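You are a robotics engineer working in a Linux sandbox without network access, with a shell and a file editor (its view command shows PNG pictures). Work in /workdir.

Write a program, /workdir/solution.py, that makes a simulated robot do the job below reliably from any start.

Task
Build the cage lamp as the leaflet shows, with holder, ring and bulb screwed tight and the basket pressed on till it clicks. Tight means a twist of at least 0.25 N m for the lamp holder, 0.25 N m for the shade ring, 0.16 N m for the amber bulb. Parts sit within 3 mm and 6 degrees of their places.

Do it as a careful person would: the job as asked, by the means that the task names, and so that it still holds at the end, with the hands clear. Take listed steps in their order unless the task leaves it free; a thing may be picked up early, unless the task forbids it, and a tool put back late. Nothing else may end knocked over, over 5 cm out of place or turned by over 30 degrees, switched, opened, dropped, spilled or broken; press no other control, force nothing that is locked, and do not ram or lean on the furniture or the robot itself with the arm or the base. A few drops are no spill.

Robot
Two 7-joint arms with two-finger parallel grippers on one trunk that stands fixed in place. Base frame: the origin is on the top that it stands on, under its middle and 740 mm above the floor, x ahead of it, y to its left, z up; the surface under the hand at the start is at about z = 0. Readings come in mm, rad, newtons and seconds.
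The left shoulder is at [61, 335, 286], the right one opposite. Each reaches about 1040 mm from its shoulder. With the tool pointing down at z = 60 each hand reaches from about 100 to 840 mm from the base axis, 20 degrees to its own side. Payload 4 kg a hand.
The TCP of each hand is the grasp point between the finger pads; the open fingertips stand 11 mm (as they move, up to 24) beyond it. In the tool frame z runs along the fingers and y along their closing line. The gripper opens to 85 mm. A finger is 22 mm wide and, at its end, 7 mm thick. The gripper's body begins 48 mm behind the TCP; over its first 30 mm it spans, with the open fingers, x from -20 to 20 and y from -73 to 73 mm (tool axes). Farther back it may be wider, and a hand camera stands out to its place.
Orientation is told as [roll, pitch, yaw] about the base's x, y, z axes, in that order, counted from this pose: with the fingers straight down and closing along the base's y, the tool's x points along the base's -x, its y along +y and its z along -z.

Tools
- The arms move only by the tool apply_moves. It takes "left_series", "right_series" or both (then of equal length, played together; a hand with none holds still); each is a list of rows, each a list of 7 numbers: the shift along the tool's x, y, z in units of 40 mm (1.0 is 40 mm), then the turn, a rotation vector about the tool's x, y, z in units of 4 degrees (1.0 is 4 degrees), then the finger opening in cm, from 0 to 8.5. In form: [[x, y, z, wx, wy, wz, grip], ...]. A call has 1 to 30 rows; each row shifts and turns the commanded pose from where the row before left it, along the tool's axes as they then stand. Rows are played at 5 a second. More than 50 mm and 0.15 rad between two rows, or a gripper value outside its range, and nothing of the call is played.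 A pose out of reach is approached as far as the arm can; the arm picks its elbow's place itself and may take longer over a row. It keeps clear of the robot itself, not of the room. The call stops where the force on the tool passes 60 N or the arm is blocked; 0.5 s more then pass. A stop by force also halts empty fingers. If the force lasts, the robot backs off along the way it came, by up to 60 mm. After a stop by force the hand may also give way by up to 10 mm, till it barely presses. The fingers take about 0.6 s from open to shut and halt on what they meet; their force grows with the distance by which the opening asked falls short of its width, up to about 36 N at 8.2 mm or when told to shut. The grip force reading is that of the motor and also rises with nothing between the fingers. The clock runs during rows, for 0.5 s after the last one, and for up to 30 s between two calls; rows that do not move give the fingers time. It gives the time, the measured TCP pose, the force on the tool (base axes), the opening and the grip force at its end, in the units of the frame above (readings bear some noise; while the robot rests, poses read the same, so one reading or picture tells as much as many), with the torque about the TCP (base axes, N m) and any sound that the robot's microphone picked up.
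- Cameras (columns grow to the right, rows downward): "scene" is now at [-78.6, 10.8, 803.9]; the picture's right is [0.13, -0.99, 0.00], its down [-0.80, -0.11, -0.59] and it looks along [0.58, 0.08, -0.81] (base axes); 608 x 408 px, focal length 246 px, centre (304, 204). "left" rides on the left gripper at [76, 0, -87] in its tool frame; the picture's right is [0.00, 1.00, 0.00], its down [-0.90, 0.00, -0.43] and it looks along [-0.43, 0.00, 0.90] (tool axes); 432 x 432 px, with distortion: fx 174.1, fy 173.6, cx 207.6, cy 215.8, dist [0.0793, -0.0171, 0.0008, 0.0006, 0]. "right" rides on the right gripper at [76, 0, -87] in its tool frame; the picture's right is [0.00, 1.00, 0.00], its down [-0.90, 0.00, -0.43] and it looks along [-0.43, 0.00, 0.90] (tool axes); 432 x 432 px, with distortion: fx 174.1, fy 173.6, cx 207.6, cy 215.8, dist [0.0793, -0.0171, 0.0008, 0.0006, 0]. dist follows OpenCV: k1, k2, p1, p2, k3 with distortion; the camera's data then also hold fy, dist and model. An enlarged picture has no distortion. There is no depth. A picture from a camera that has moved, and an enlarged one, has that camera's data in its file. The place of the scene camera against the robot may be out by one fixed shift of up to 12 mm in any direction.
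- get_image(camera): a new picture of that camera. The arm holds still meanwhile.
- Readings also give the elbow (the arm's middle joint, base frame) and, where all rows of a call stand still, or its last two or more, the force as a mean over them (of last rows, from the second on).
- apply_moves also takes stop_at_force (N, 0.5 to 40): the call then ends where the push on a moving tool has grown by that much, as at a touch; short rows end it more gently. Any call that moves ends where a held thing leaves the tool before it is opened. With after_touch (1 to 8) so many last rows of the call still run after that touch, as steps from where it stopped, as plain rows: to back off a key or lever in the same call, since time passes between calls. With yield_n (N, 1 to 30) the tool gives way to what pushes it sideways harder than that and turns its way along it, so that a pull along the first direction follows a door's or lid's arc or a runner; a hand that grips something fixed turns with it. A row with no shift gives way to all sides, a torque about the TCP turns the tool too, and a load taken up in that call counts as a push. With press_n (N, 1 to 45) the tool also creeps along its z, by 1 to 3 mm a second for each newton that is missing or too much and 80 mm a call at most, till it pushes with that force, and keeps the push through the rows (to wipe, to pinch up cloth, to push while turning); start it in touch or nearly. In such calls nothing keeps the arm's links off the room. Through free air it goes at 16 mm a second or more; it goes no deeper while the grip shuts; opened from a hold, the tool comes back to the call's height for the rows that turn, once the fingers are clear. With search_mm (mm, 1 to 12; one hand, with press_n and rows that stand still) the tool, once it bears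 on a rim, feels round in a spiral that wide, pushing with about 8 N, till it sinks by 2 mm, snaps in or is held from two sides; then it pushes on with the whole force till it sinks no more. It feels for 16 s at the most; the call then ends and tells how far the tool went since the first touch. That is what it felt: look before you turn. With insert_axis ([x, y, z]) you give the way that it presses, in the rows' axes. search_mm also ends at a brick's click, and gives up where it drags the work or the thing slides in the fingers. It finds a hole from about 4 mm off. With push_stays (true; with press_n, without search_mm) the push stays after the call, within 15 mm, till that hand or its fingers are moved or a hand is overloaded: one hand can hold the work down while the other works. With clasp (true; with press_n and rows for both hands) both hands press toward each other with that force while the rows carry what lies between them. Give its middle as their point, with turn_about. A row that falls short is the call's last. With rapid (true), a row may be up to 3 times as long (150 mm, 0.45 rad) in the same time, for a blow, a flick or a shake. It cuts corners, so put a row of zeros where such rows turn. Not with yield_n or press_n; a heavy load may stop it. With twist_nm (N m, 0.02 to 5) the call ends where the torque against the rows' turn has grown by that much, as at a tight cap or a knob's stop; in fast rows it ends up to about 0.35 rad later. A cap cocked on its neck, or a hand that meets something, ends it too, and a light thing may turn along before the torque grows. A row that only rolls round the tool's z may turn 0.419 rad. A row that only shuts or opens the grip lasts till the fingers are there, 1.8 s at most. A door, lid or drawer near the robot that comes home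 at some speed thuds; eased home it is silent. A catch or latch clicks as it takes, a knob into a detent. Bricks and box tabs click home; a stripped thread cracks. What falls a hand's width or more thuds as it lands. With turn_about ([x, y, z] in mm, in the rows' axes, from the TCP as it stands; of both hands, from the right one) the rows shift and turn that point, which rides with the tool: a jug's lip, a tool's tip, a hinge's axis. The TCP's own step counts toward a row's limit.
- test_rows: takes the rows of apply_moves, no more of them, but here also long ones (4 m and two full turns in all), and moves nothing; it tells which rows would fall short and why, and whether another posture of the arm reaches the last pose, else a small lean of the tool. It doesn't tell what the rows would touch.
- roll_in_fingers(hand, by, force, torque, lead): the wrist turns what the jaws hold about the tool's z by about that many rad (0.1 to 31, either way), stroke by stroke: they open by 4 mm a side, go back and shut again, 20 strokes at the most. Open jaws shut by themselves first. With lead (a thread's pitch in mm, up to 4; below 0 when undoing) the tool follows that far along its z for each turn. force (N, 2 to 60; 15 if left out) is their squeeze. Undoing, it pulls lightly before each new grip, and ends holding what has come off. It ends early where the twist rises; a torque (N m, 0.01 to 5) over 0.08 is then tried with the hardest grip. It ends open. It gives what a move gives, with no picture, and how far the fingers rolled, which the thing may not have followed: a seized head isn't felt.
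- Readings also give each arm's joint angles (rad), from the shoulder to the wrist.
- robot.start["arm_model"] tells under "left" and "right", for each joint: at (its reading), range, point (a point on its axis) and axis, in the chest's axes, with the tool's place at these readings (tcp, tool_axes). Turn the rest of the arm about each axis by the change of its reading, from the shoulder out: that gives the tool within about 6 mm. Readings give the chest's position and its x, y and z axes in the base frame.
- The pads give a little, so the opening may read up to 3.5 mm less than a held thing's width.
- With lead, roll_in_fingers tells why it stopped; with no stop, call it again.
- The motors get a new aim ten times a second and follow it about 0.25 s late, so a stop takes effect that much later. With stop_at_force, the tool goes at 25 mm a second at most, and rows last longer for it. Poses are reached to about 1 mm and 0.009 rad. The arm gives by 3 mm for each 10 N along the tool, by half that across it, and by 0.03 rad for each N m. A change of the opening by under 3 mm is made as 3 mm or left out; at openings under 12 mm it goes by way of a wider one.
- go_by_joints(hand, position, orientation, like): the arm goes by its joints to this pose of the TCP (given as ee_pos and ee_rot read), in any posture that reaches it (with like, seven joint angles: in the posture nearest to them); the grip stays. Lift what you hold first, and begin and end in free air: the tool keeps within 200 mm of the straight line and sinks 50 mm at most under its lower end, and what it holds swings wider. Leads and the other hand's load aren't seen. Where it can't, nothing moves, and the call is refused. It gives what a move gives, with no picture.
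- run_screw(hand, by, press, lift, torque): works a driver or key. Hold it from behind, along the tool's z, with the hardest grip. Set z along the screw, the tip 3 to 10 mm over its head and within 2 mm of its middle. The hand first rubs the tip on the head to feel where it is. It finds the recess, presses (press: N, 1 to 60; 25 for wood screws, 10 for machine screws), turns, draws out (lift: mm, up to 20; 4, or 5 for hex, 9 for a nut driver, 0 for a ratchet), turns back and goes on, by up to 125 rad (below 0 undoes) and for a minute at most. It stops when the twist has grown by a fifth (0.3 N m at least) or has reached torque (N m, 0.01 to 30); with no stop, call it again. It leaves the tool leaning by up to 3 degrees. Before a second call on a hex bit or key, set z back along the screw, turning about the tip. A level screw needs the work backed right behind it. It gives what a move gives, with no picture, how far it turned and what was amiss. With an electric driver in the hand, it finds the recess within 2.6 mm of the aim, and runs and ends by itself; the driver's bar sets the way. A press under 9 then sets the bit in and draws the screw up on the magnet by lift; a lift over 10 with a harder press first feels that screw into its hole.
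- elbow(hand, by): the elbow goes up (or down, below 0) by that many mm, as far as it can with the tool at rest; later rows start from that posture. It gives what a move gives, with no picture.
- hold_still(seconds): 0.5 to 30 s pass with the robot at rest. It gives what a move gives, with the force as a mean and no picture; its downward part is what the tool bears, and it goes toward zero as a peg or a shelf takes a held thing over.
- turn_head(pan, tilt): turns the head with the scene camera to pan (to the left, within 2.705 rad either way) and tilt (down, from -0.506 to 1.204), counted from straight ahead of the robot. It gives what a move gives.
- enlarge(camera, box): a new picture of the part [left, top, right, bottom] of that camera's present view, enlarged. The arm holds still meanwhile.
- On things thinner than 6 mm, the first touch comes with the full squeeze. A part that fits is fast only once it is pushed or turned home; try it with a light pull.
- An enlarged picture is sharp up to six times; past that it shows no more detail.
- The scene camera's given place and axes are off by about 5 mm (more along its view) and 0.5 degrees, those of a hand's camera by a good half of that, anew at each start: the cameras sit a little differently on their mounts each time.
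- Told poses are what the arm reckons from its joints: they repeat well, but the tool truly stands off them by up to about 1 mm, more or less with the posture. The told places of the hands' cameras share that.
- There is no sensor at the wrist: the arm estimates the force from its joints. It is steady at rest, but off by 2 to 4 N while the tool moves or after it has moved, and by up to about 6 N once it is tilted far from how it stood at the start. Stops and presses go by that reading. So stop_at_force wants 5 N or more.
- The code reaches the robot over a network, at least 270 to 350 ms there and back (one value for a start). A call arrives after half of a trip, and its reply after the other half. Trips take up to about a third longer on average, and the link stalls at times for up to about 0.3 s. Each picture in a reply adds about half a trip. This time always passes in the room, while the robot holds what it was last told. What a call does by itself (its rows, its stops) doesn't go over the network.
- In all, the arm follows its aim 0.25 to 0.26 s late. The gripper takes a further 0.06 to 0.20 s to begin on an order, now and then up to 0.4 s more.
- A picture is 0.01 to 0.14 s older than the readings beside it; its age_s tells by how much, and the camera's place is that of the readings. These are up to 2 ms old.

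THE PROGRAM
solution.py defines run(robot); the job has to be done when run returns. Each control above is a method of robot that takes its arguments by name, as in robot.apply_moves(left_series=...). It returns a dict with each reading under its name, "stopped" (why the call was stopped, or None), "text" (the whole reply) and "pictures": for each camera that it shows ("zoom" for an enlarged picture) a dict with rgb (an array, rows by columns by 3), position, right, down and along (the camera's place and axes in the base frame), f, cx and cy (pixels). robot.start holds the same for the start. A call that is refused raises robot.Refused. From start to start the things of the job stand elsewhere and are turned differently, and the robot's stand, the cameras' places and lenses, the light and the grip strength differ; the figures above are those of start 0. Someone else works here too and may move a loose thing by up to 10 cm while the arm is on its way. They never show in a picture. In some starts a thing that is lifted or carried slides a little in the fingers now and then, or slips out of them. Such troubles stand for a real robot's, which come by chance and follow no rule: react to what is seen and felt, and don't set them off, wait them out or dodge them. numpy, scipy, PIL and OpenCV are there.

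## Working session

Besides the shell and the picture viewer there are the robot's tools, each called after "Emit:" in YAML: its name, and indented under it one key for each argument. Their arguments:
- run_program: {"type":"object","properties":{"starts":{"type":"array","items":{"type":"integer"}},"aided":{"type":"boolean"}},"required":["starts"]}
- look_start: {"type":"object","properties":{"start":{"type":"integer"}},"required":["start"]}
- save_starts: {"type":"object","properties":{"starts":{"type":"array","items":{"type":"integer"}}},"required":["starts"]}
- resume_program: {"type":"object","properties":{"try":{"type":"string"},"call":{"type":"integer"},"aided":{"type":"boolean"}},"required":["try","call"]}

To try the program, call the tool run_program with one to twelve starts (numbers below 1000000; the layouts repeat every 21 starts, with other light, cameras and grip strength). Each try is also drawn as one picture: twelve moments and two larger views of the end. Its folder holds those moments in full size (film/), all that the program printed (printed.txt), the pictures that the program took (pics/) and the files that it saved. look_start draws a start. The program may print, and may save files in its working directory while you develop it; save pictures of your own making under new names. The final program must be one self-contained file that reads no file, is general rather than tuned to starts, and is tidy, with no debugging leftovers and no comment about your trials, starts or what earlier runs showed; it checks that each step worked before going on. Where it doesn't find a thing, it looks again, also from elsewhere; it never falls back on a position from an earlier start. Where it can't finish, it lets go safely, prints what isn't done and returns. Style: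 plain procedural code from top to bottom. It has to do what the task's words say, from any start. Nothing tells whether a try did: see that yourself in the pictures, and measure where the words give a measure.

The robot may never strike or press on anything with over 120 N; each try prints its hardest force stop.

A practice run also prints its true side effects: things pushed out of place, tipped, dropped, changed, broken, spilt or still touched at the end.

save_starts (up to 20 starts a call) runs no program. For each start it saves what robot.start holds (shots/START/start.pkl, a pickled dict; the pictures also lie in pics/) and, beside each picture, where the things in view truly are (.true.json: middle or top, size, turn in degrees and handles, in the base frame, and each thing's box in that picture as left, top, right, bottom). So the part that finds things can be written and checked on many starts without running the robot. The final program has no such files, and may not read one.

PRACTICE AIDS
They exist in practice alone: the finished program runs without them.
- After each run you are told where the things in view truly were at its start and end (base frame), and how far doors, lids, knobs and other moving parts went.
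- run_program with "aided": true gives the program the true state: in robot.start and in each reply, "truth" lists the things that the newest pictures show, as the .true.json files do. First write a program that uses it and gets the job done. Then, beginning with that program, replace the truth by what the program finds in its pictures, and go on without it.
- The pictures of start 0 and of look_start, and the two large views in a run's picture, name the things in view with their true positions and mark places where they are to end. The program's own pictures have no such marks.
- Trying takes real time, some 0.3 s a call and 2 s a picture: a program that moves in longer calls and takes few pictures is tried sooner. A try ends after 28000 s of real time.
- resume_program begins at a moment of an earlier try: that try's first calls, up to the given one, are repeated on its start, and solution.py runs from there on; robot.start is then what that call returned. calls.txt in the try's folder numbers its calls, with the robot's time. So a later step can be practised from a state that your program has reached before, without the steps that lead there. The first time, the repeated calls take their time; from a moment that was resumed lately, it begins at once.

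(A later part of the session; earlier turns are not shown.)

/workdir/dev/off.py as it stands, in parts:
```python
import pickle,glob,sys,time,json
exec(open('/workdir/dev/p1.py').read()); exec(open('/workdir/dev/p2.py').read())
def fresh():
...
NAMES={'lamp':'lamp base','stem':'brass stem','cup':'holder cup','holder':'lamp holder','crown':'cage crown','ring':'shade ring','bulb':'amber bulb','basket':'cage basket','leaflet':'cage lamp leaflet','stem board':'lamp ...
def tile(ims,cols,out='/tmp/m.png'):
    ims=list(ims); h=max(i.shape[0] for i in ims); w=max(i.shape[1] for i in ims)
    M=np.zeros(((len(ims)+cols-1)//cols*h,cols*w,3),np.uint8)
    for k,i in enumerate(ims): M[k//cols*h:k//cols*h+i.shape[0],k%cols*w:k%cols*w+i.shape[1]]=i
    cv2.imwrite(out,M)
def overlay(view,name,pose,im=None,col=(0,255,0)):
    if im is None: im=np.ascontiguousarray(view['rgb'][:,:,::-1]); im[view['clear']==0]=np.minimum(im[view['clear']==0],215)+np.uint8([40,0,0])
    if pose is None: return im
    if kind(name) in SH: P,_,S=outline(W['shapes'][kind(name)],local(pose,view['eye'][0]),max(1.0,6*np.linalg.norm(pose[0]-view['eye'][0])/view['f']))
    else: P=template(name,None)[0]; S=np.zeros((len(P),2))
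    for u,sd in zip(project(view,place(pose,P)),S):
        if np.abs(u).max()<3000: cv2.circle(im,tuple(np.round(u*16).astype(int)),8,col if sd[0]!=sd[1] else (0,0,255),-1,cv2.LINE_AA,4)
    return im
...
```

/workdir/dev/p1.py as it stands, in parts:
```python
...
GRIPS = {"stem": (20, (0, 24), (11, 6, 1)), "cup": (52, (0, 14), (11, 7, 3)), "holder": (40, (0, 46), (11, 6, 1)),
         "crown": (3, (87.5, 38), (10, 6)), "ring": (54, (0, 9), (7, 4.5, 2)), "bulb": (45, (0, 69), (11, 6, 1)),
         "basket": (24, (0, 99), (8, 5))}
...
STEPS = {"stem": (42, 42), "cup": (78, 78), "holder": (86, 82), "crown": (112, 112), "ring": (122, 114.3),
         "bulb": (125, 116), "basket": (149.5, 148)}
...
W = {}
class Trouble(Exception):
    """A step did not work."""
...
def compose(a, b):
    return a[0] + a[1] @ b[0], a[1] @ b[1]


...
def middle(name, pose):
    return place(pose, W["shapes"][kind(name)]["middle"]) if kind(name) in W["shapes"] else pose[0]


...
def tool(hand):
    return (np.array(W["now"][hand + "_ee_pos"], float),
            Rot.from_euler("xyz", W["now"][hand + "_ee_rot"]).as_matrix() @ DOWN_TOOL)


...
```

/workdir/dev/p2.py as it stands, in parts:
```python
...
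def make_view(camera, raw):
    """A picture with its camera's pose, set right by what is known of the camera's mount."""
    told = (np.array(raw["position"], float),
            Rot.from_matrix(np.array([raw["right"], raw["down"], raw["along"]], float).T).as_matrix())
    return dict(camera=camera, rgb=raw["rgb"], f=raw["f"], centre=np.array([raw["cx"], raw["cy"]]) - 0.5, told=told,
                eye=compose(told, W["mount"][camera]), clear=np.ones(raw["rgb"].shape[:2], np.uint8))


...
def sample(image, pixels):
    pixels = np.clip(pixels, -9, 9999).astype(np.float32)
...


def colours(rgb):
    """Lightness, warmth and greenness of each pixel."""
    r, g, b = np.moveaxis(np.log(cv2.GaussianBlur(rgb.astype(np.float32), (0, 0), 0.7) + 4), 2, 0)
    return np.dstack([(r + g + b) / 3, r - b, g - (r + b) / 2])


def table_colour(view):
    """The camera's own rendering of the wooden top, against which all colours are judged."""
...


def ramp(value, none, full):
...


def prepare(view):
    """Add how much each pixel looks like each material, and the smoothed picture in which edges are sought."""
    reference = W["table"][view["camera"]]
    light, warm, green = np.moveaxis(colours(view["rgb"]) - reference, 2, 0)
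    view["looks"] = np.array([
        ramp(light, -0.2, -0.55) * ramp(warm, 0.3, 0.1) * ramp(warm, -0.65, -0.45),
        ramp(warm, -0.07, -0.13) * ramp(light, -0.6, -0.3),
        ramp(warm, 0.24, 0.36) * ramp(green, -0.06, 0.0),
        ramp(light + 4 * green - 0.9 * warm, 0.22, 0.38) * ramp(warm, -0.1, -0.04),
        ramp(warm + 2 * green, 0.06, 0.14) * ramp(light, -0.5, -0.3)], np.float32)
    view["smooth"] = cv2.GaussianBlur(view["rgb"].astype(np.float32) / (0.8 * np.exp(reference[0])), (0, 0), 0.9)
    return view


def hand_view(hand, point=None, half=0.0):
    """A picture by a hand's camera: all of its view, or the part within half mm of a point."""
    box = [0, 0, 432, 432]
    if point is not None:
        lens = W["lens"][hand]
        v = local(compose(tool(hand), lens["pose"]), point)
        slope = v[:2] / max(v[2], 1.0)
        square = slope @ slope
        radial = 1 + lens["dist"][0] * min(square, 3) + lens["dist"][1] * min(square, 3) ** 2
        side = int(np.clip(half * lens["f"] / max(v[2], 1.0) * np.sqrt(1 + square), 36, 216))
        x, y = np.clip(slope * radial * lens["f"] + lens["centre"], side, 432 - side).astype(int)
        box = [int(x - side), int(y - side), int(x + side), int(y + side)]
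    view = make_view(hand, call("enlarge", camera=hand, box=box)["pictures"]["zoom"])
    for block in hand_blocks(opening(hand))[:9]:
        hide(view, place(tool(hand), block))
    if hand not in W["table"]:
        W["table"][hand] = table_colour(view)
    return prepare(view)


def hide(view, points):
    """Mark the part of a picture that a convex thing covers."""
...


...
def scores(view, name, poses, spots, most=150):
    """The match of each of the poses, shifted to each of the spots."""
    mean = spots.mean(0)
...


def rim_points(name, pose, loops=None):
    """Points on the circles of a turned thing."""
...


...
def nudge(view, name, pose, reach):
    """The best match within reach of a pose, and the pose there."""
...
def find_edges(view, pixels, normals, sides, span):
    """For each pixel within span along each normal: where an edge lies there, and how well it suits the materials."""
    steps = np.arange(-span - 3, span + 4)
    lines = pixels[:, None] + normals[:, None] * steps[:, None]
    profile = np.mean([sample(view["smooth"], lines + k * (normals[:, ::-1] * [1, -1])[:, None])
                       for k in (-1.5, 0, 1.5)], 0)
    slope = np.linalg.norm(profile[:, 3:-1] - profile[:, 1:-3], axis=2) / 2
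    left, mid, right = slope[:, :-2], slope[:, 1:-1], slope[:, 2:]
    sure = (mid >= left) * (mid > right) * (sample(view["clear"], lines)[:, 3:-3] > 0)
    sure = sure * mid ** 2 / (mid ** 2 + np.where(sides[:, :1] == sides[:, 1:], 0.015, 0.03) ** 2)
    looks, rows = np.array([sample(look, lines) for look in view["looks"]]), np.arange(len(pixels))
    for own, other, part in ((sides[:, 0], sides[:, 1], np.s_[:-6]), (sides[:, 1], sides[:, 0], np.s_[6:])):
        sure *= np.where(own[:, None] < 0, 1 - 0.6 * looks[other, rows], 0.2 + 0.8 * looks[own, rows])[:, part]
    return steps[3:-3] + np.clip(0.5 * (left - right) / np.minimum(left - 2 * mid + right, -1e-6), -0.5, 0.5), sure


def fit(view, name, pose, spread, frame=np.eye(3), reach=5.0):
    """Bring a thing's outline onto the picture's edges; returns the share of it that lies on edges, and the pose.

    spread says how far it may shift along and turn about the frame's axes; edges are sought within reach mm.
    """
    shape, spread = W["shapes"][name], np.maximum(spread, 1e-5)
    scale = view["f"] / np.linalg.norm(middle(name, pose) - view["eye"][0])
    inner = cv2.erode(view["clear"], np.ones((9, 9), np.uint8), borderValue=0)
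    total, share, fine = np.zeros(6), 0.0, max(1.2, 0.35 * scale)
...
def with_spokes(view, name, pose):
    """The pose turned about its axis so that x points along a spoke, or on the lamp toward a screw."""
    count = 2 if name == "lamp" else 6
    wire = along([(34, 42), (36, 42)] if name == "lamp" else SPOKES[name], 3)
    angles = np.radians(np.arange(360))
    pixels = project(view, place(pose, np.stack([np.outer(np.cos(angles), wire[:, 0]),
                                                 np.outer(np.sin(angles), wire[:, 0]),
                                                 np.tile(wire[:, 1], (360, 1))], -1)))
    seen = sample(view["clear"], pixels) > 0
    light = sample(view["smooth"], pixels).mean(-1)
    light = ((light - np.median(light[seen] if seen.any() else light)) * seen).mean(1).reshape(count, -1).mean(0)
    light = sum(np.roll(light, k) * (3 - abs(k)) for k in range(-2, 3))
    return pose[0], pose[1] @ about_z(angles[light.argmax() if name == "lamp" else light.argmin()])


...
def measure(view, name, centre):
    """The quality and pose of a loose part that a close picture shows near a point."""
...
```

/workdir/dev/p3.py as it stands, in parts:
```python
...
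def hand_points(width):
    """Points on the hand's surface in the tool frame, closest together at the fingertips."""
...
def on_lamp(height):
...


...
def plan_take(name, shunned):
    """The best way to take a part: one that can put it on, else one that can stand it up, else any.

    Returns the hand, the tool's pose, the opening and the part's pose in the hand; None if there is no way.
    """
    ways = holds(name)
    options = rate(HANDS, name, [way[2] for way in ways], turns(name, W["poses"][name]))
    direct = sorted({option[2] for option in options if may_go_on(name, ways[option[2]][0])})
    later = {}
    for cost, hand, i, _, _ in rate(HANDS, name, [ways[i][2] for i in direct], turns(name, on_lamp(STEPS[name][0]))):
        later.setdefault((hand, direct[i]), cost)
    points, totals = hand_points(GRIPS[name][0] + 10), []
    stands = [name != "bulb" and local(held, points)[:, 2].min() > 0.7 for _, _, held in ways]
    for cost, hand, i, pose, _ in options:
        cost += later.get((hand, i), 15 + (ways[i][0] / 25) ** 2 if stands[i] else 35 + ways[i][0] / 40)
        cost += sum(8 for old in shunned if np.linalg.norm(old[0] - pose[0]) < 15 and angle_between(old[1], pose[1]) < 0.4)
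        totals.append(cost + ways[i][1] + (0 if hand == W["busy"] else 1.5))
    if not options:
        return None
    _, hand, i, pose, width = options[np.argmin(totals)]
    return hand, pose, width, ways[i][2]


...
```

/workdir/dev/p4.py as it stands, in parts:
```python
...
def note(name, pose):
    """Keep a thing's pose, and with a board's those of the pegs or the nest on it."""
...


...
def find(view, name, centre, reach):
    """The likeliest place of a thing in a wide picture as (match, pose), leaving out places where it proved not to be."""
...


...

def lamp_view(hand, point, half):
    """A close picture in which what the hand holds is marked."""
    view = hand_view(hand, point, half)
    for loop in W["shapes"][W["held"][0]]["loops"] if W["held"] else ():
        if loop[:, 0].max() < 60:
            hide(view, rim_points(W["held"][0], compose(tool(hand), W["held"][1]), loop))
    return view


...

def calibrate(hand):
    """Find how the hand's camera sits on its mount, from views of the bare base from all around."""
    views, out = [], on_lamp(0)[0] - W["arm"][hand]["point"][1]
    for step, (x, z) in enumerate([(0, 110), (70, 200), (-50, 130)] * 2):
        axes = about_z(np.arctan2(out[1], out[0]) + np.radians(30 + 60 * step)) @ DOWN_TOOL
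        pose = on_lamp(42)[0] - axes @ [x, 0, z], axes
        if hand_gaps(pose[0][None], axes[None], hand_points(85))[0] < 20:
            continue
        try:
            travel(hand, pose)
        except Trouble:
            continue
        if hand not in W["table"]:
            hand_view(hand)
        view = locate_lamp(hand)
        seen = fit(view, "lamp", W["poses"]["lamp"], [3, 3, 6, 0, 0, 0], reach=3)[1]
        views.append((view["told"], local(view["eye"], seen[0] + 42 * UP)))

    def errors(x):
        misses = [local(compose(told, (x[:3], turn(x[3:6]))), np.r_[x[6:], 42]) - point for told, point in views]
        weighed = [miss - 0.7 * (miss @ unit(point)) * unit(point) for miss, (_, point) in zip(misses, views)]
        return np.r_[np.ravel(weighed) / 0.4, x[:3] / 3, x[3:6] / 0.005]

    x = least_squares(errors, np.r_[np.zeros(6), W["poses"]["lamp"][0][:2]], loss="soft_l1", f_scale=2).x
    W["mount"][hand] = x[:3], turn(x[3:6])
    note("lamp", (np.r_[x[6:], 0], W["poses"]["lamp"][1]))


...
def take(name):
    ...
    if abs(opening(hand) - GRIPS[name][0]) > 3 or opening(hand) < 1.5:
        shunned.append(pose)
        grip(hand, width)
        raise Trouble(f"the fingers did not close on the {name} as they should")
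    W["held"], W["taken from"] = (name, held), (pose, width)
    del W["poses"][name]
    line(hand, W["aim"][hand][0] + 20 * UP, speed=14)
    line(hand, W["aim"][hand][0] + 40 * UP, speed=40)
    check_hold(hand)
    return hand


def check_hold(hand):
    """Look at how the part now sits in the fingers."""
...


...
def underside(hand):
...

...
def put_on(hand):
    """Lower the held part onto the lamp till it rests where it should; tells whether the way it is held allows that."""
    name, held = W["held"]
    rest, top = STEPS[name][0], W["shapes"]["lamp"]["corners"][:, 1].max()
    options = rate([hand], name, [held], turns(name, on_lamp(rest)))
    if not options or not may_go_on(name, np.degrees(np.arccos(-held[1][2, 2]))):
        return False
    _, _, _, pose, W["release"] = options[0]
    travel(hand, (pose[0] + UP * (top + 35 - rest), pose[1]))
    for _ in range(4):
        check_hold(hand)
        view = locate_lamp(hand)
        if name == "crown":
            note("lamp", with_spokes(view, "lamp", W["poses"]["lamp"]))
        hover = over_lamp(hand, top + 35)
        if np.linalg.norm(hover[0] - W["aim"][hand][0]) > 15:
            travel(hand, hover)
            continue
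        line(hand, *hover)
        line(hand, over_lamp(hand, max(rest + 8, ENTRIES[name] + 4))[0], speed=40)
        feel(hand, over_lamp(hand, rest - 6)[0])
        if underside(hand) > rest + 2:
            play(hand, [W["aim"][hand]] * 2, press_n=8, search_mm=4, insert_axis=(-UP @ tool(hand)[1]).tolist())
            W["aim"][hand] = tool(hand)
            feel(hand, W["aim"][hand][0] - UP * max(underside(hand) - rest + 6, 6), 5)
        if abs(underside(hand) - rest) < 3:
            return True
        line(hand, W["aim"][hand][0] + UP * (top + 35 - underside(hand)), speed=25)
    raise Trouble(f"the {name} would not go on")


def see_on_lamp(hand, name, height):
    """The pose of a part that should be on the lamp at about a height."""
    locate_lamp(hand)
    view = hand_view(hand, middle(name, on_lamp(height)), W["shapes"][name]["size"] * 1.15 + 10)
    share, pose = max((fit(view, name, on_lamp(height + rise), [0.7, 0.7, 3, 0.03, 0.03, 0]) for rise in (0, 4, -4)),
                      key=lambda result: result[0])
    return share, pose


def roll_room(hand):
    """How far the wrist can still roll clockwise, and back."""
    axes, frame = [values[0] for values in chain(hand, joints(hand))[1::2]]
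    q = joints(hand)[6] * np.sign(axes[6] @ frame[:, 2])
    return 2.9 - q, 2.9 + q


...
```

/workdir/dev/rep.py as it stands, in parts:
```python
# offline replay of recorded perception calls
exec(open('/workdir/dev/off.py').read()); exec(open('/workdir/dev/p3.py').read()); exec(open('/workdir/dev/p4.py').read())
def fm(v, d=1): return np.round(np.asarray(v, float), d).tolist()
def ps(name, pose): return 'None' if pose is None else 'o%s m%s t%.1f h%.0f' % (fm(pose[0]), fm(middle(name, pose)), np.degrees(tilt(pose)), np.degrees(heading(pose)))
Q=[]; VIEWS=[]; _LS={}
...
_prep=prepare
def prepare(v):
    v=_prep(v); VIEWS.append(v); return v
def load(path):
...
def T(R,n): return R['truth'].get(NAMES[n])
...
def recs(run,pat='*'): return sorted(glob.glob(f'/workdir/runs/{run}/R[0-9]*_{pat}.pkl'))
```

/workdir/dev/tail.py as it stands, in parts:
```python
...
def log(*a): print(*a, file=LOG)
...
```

View /tmp/m.png

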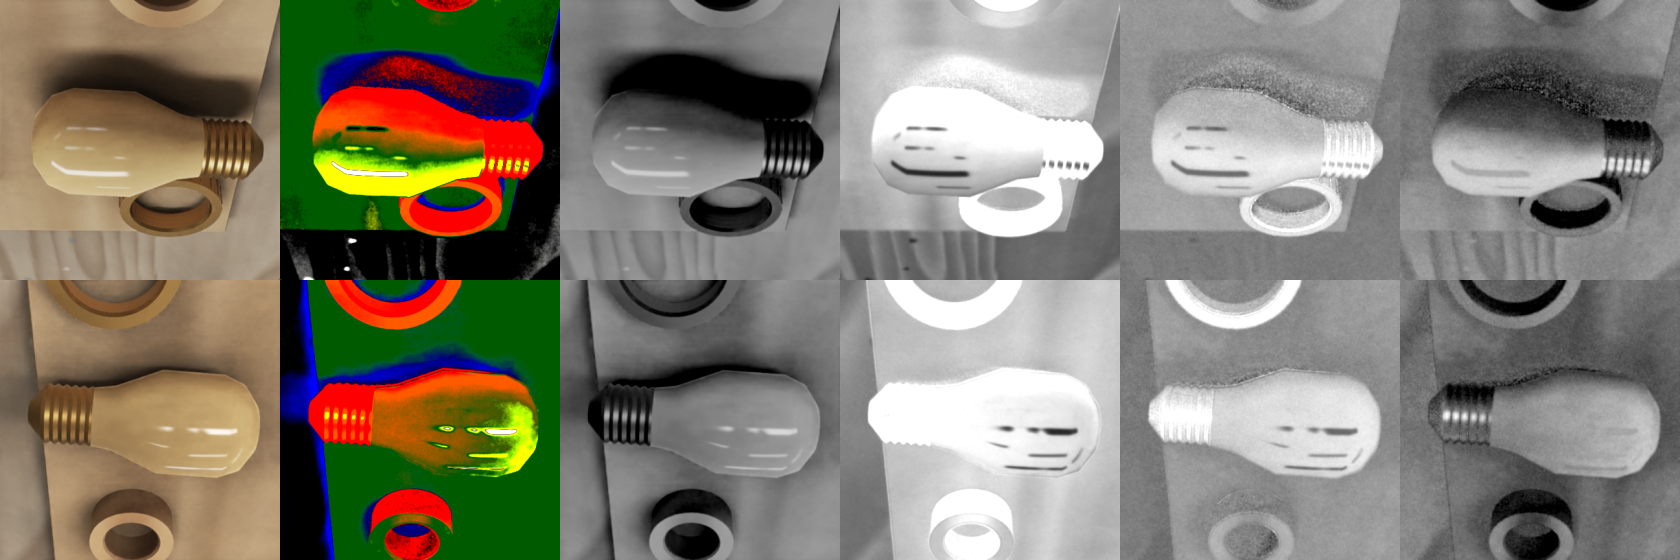

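```bash
cd /workdir; python3 - <<'EOF'
s=open('dev/p2.py').read()
a=s.index('def prepare'); b=s.index('def hand_view')
s=s[:a]+'''def prepare(view, close=False):
    """Add how much each pixel looks like each material, and the smoothed colours in which edges are sought.

    A close picture has the hand's shadow in it but few mixed pixels, so hue counts for more there.
    """
    light, warm, green = np.moveaxis(colours(view["rgb"]) - W["table"][view["camera"]], 2, 0)
    black = ramp(light, -0.2, -0.55) * ramp(warm, 0.3, 0.1) * ramp(warm, -0.65, -0.45)
    white = ramp(warm, -0.07, -0.13) * ramp(light, -0.6, -0.3)
    if close:
        black = np.maximum(ramp(light, -0.1, -0.5) * ramp(warm, 0, -0.1), ramp(light, -0.6, -1.1) * ramp(warm, 0.4, 0.25))
        white = ramp(warm, -0.02, -0.08) * ramp(light, -1.3, -0.8)
    view["looks"] = np.array([black, white, ramp(warm, 0.24, 0.36) * ramp(green, -0.06, 0.0),
                              ramp(green + 0.04 * light - 0.04 * warm, 0.022, 0.04) * ramp(warm, -0.1, -0.04),
                              ramp(warm + 2 * green, 0.06, 0.14) * ramp(light, -0.5, -0.3)], np.float32)
    view["smooth"] = cv2.GaussianBlur(colours(view["rgb"], 12) * np.float32([1, 1.5, 3]), (0, 0), 0.6)
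    return view


'''+s[b:]
s=s.replace('''def colours(rgb):
    """Lightness, warmth and greenness of each pixel."""
    r, g, b = np.moveaxis(np.log(cv2.GaussianBlur(rgb.astype(np.float32), (0, 0), 0.7) + 4), 2, 0)''','''def colours(rgb, floor=4):
    """Lightness, warmth and greenness of each pixel; the floor quiets the grain of dark ones."""
    r, g, b = np.moveaxis(np.log(cv2.GaussianBlur(rgb.astype(np.float32), (0, 0), 0.7) + floor), 2, 0)''')
s=s.replace('''        W["table"][hand] = table_colour(view)
    return prepare(view)''','''        W["table"][hand] = table_colour(view)
    return prepare(view, point is not None)''')
a=s.index('    steps = np.arange(-span - 3, span + 4)'); b=s.index('def fit(')
s=s[:a]+'''    steps = np.arange(-span - 4, span + 5)
    lines = pixels[:, None] + normals[:, None] * steps[:, None]
    profile = np.mean([sample(view["smooth"], lines + k * (normals[:, ::-1] * [1, -1])[:, None])
                       for k in (-1.5, 0, 1.5)], 0)
    slopes = (profile[:, 2:] - profile[:, :-2]) / 2
    left, mid, right = [np.linalg.norm(slopes[:, k:k + 2 * span + 1], axis=2) for k in (2, 3, 4)]
    sharp = np.minimum(mid, np.linalg.norm(slopes[:, 3:-3] - (slopes[:, :-6] + slopes[:, 6:]) / 2, axis=2))
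    sure = (mid >= left) * (mid > right) * (sample(view["clear"], lines)[:, 4:-4] > 0)
    sure = sure * sharp ** 2 / (sharp ** 2 + np.where(sides[:, :1] == sides[:, 1:], 0.03, 0.05) ** 2)
    looks, rows = np.array([sample(look, lines) for look in view["looks"]]), np.arange(len(pixels))
    for own, other, part in ((sides[:, 0], sides[:, 1], np.s_[1:-7]), (sides[:, 1], sides[:, 0], np.s_[7:-1])):
        sure *= np.where(own[:, None] < 0, 1 - 0.5 * looks[other, rows], 0.3 + 0.7 * looks[own, rows])[:, part]
    return steps[4:-4] + np.clip(0.5 * (left - right) / np.minimum(left - 2 * mid + right, -1e-6), -0.5, 0.5), sure


'''+s[b:]
s=s.replace('light = sample(view["smooth"], pixels).mean(-1)','light = np.exp(sample(view["smooth"], pixels)[..., 0])')
open('dev/p2.py','w').write(s)
s=open('dev/rep.py').read()
s=s.replace('def prepare(v):\n    v=_prep(v)','def prepare(v,*a):\n    v=_prep(v,*a)')
open('dev/rep.py','w').write(s)

s=open('dev/p3.py').read()
s=s.replace('points, totals = hand_points(GRIPS[name][0] + 10), []','points, totals = hand_points(GRIPS[name][0]), []')
open('dev/p3.py','w').write(s)

s=open('dev/p4.py').read()
a=s.index('def lamp_view'); b=s.index('def calibrate')
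s=s[:a]+'''def lamp_view(hand, point, half, cover):
    """A picture in which a part, given as its name and pose, is marked as hiding the lamp."""
    view = hand_view(hand, point, half)
    for loop in W["shapes"][cover[0]]["loops"] if cover else ():
        if loop[:, 0].max() < 60:
            hide(view, rim_points(*cover, loop + [1.5, 0]))
    return view


def locate_lamp(hand, cover=None):
    """Measure where the lamp stands, from where the hand is; returns the picture."""
    size = W["shapes"]["lamp"]["corners"][:, 0].max() * 1.15 + 14
    for wider in (False, True):
        pose = W["poses"]["lamp"]
        if wider:
            value, found = find(lamp_view(hand, None, 0, cover), "lamp", pose[0], 150)
            pose = found[0] if found else pose[0], pose[1]
        view = lamp_view(hand, middle("lamp", pose), size, cover)
        share, pose = max((fit(view, "lamp", start, [4, 4, 0, 0, 0, 0], reach=7)
                           for start in (pose, nudge(view, "lamp", pose, 14)[1])), key=lambda result: result[0])
        if share > 0.35:
            note("lamp", pose)
            return view
    raise Trouble("the lamp is not where it stood")


'''+s[b:]
s=s.replace('''        check_hold(hand)
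        view = locate_lamp(hand)
''','''        check_hold(hand)
        view = locate_lamp(hand, (name, compose(tool(hand), W["held"][1])))
''')
s=s.replace('''    for _ in range(4):
        check_hold(hand)''','''    for attempt in range(4):
        check_hold(hand)''')
s=s.replace('''        if underside(hand) > rest + 2:
''','''        if underside(hand) > rest + 3 and attempt:
''')
s=s.replace('''        if abs(underside(hand) - rest) < 3:
            return True
''','''        if abs(underside(hand) - rest) < 3:
            return True
''')
a=s.index('def see_on_lamp'); b=s.index('def roll_room')
s=s[:a]+'''def see_on_lamp(hand, name, height):
    """The pose of a part that should be on the lamp at about a height."""
    locate_lamp(hand, (name, on_lamp(height)))
    view = hand_view(hand, middle(name, on_lamp(height)), W["shapes"][name]["size"] * 1.15 + 10)
    share, pose = fit(view, name, on_lamp(height), [1, 1, 3, 0.04, 0.04, 0], reach=7)
    return share, pose


'''+s[b:]
open('dev/p4.py','w').write(s)
EOF
cat > /tmp/e.py <<'EOF'
exec(open('/workdir/dev/rep.py').read())
ims=[]
for p in recs('016_start0')[1:31]:
    R=load(p); fn=R['fn']; a=R['args']; t0=time.time()
    if fn=='locate_lamp' and W['held']: a=(a[0],(W['held'][0],compose(tool(a[0]),W['held'][1])))
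    if 'R031' in p: del Q[1:]
    try: o=globals()[fn](*a)
    except Trouble as e: print(p[-22:],e); continue
    if fn=='locate': n=a[1]; pose=W['poses'][n]
    elif fn=='see_in_hand': n=a[1]; pose=o and compose(tool(a[0]),o)
    elif fn=='see_on_lamp': n=a[1]; pose=o[1]
    else: n='lamp'; pose=W['poses'][n]
    print(p.split('/')[-1],n,ps(n,pose),T(R,n)['centre'],T(R,n)['tilt'],pose and (round(fit(VIEWS[-1],n,pose,np.zeros(6),reach=0)[0],2),round(scores(VIEWS[-1],n,[pose],np.zeros((1,3)))[0,0],2)),'%.1fs'%(time.time()-t0))
    if n=='holder': ims.append(cv2.resize(overlay(VIEWS[-1],n,pose),(600,600),interpolation=cv2.INTER_CUBIC))
R=load(recs('016_start0')[20]); W['poses']={}
for p in sorted(glob.glob('/workdir/runs/009_start0/*.pkl')):
    n=p.split('/')[-1].split('_')[0]
    if n not in STEPS: continue
    z=pickle.load(open(p,'rb')); v=prepare(make_view(z['camera'],z),True); t=z['truth'][NAMES[n]]
    q,pose=measure(v,n,np.array(t['centre'],float)); print(p[-22:],round(q,2),ps(n,pose),t['centre'],t['yaw'],t['tilt'])
    if n in('bulb','holder'): ims.append(cv2.resize(overlay(v,n,pose),(600,600),interpolation=cv2.INTER_CUBIC))
tile(ims[1:],3)
EOF
python3 /tmp/e.py 2>&1 | sed 's/np.float..//g'
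```

```text
R002_locate_lamp.pkl lamp o[458.9, 25.3, -0.0] m[458.9, 25.3, 55.0] t0.0 h116 [460.0, 22.0, 45.0] 0 ((0.42), (0.73)) 0.1s
R003_locate_lamp.pkl lamp o[458.7, 25.8, -0.0] m[458.7, 25.8, 55.0] t0.0 h116 [460.0, 22.0, 45.0] 0 ((0.37), (0.35)) 0.1s
R004_locate_lamp.pkl lamp o[456.7, 22.6, -0.0] m[456.7, 22.6, 55.0] t0.0 h116 [460.0, 22.0, 45.0] 0 ((0.44), (0.84)) 0.1s
R005_locate_lamp.pkl lamp o[460.4, 20.1, -0.0] m[460.4, 20.1, 55.0] t0.0 h116 [460.0, 22.0, 45.0] 0 ((0.4), (0.6)) 0.1s
R006_locate_lamp.pkl lamp o[460.1, 19.7, -0.0] m[460.1, 19.7, 55.0] t0.0 h116 [460.0, 22.0, 45.0] 0 ((0.41), (0.77)) 0.1s
R007_locate_lamp.pkl lamp o[461.4, 25.0, -0.0] m[461.4, 25.0, 55.0] t0.0 h116 [460.0, 22.0, 45.0] 0 ((0.41), (0.43)) 0.1s
R008_locate_lamp.pkl lamp o[458.9, 23.8, -0.0] m[458.9, 23.8, 55.0] t0.0 h116 [460.0, 22.0, 45.0] 0 ((0.82), (0.95)) 0.1s
R009_locate_lamp.pkl lamp o[459.0, 22.1, -0.0] m[459.0, 22.1, 55.0] t0.0 h116 [460.0, 22.0, 45.0] 0 ((0.68), (0.71)) 0.1s
R010_locate_lamp.pkl lamp o[459.4, 19.9, -0.0] m[459.4, 19.9, 55.0] t0.0 h116 [460.0, 22.0, 45.0] 0 ((0.68), (0.59)) 0.1s
R011_locate_lamp.pkl lamp o[461.7, 20.6, -0.0] m[461.7, 20.6, 55.0] t0.0 h116 [460.0, 22.0, 45.0] 0 ((0.73), (0.87)) 0.1s
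R012_locate_lamp.pkl lamp o[461.4, 22.6, -0.0] m[461.4, 22.6, 55.0] t0.0 h116 [460.0, 22.0, 45.0] 0 ((0.66), (0.94)) 0.1s
R013_locate_lamp.pkl lamp o[461.3, 25.0, -0.0] m[461.3, 25.0, 55.0] t0.0 h116 [460.0, 22.0, 45.0] 0 ((0.81), (0.94)) 0.1s
R014_locate.pkl stem o[648.2, -128.8, 9.0] m[648.2, -128.8, 27.0] t0.0 h0 [647.0, -128.0, 27.0] 0 ((0.74), (0.83)) 1.1s
R015_see_in_hand.pkl stem o[648.4, -129.1, 9.4] m[648.6, -129.1, 27.4] t0.6 h135 [647.0, -128.0, 27.0] 0 ((0.84), (0.85)) 0.2s
R016_see_in_hand.pkl stem o[648.6, -128.5, 69.8] m[648.7, -128.6, 87.8] t0.2 h135 [647.0, -128.0, 88.0] 0 ((0.87), (0.85)) 0.1s
R017_see_in_hand.pkl stem o[460.0, 22.4, 125.3] m[460.1, 22.3, 143.3] t0.3 h176 [459.0, 22.0, 143.0] 0 ((0.85), (0.86)) 0.1s
R018_locate_lamp.pkl lamp o[460.9, 22.2, -0.0] m[460.9, 22.2, 55.0] t0.0 h116 [460.0, 22.0, 45.0] 0 ((0.75), (0.92)) 0.1s
R019_see_on_lamp.pkl stem o[460.1, 23.1, 43.9] m[460.0, 23.2, 61.9] t0.4 h116 [459.0, 23.0, 60.0] 0 ((0.64), (0.55)) 0.1s
R020_locate.pkl cup o[630.6, -212.1, 9.0] m[630.6, -212.1, 20.5] t0.0 h0 [630.0, -211.0, 21.0] 0 ((0.78), (0.96)) 1.0s
R021_see_in_hand.pkl cup o[630.8, -212.3, 9.7] m[630.8, -212.3, 21.2] t0.2 h107 [630.0, -211.0, 21.0] 0 ((0.75), (0.77)) 0.2s
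R022_see_in_hand.pkl cup o[631.4, -212.3, 69.6] m[631.4, -212.3, 81.1] t0.1 h107 [630.0, -211.0, 81.0] 0 ((0.74), (0.93)) 0.2s
R023_see_in_hand.pkl cup o[459.3, 24.5, 125.4] m[459.2, 24.5, 136.9] t0.4 h131 [458.0, 25.0, 136.0] 5 ((0.61), (0.4)) 0.3s
R024_locate_lamp.pkl lamp o[460.9, 21.9, -0.0] m[460.9, 21.9, 55.0] t0.0 h116 [460.0, 22.0, 45.0] 0 ((0.61), (0.93)) 0.1s
R025_see_on_lamp.pkl cup o[461.2, 21.7, 78.7] m[461.2, 21.7, 90.2] t0.3 h116 [460.0, 22.0, 90.0] 0 ((0.62), (0.41)) 0.2s
R026_locate.pkl holder o[644.4, -328.2, 11.5] m[644.3, -328.4, 39.7] t0.4 h-114 [644.0, -328.0, 38.0] 0 ((0.62), (0.82)) 1.8s
R027_see_in_hand.pkl holder o[644.5, -328.6, 11.1] m[644.4, -329.0, 39.3] t0.7 h58 [644.0, -328.0, 38.0] 0 ((0.46), (0.62)) 0.3s
R028_see_in_hand.pkl holder o[644.9, -329.2, 71.5] m[644.9, -329.5, 99.7] t0.7 h58 [644.0, -328.0, 98.0] 0 ((0.42), (0.5)) 0.3s
R029_see_in_hand.pkl holder o[460.0, 23.4, 136.5] m[460.0, 23.4, 164.7] t0.2 h131 [459.0, 24.0, 163.0] 0 ((0.48), (0.63)) 0.3s
R030_locate_lamp.pkl lamp o[461.0, 21.7, -0.0] m[461.0, 21.7, 60.5] t0.0 h116 [460.0, 22.0, 45.0] 0 ((0.56), (0.86)) 0.1s
R031_see_on_lamp.pkl holder o[455.0, 18.1, 88.7] m[455.3, 17.8, 116.9] t0.8 h116 [455.0, 18.0, 115.0] 0 ((0.6), (0.52)) 0.2s
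art0/basket_-30_55.pkl 1.06 o[450.2, 303.4, 8.3] m[451.0, 302.8, 60.3] t1.1 h-32 [450.0, 303.0, 61.0] -32.0 0
art0/basket_-90_65.pkl 0.99 o[450.0, 301.4, 7.8] m[450.0, 300.9, 59.8] t0.6 h-91 [450.0, 303.0, 61.0] -32.0 0
_start0/basket_0_5.pkl 1.11 o[448.7, 303.8, 6.6] m[449.6, 303.5, 58.6] t1.0 h29 [450.0, 303.0, 61.0] -32.0 0
tart0/basket_90_30.pkl 1.13 o[449.6, 303.2, 7.7] m[449.6, 304.2, 59.7] t1.1 h148 [450.0, 303.0, 61.0] -32.0 0
start0/bulb_-90_50.pkl 0.74 o[671.0, 312.2, 32.1] m[621.6, 312.7, 29.6] t92.9 h-1 [622.0, 317.0, 32.0] -95.0 90
_start0/bulb_90_35.pkl 1.07 o[671.5, 316.3, 26.9] m[622.1, 318.2, 29.9] t86.5 h178 [622.0, 317.0, 32.0] -95.0 90
art0/crown_-170_20.pkl 1.28 o[460.8, -259.3, 9.0] m[460.8, -259.3, 30.5] t0.0 h25 [461.0, -259.0, 30.0] 84.0 0
tart0/crown_-90_45.pkl 1.19 o[461.7, -260.0, 9.0] m[461.7, -260.0, 30.5] t0.0 h25 [461.0, -259.0, 30.0] 84.0 0
9_start0/crown_0_5.pkl 1.34 o[461.8, -258.2, 9.0] m[461.8, -258.2, 30.5] t0.0 h25 [461.0, -259.0, 30.0] 84.0 0
start0/crown_90_60.pkl 1.2 o[461.0, -258.4, 10.0] m[460.8, -258.3, 31.4] t0.5 h-156 [461.0, -259.0, 30.0] 84.0 0
_start0/cup_-90_40.pkl 1.36 o[630.4, -212.8, 9.0] m[630.4, -212.8, 20.5] t0.0 h0 [630.0, -211.0, 21.0] 99.0 0
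art0/holder_-90_40.pkl 0.84 o[644.6, -328.4, 11.0] m[644.7, -328.6, 39.2] t0.5 h-44 [644.0, -328.0, 38.0] 93.0 0
start0/holder_0_50.pkl 0.98 o[644.5, -327.9, 11.5] m[644.6, -327.7, 39.7] t0.5 h52 [644.0, -328.0, 38.0] 93.0 0
tart0/holder_90_55.pkl 0.91 o[644.1, -328.1, 11.8] m[643.8, -328.0, 40.0] t0.6 h153 [644.0, -328.0, 38.0] 93.0 0
_start0/ring_90_35.pkl 1.33 o[634.6, 252.9, 7.4] m[634.6, 252.9, 13.9] t0.7 h90 [635.0, 251.0, 16.0] 116.0 0
start0/stem_-90_40.pkl 1.24 o[647.8, -129.5, 9.0] m[647.8, -129.5, 27.0] t0.0 h0 [647.0, -128.0, 27.0] 69.0 0
```

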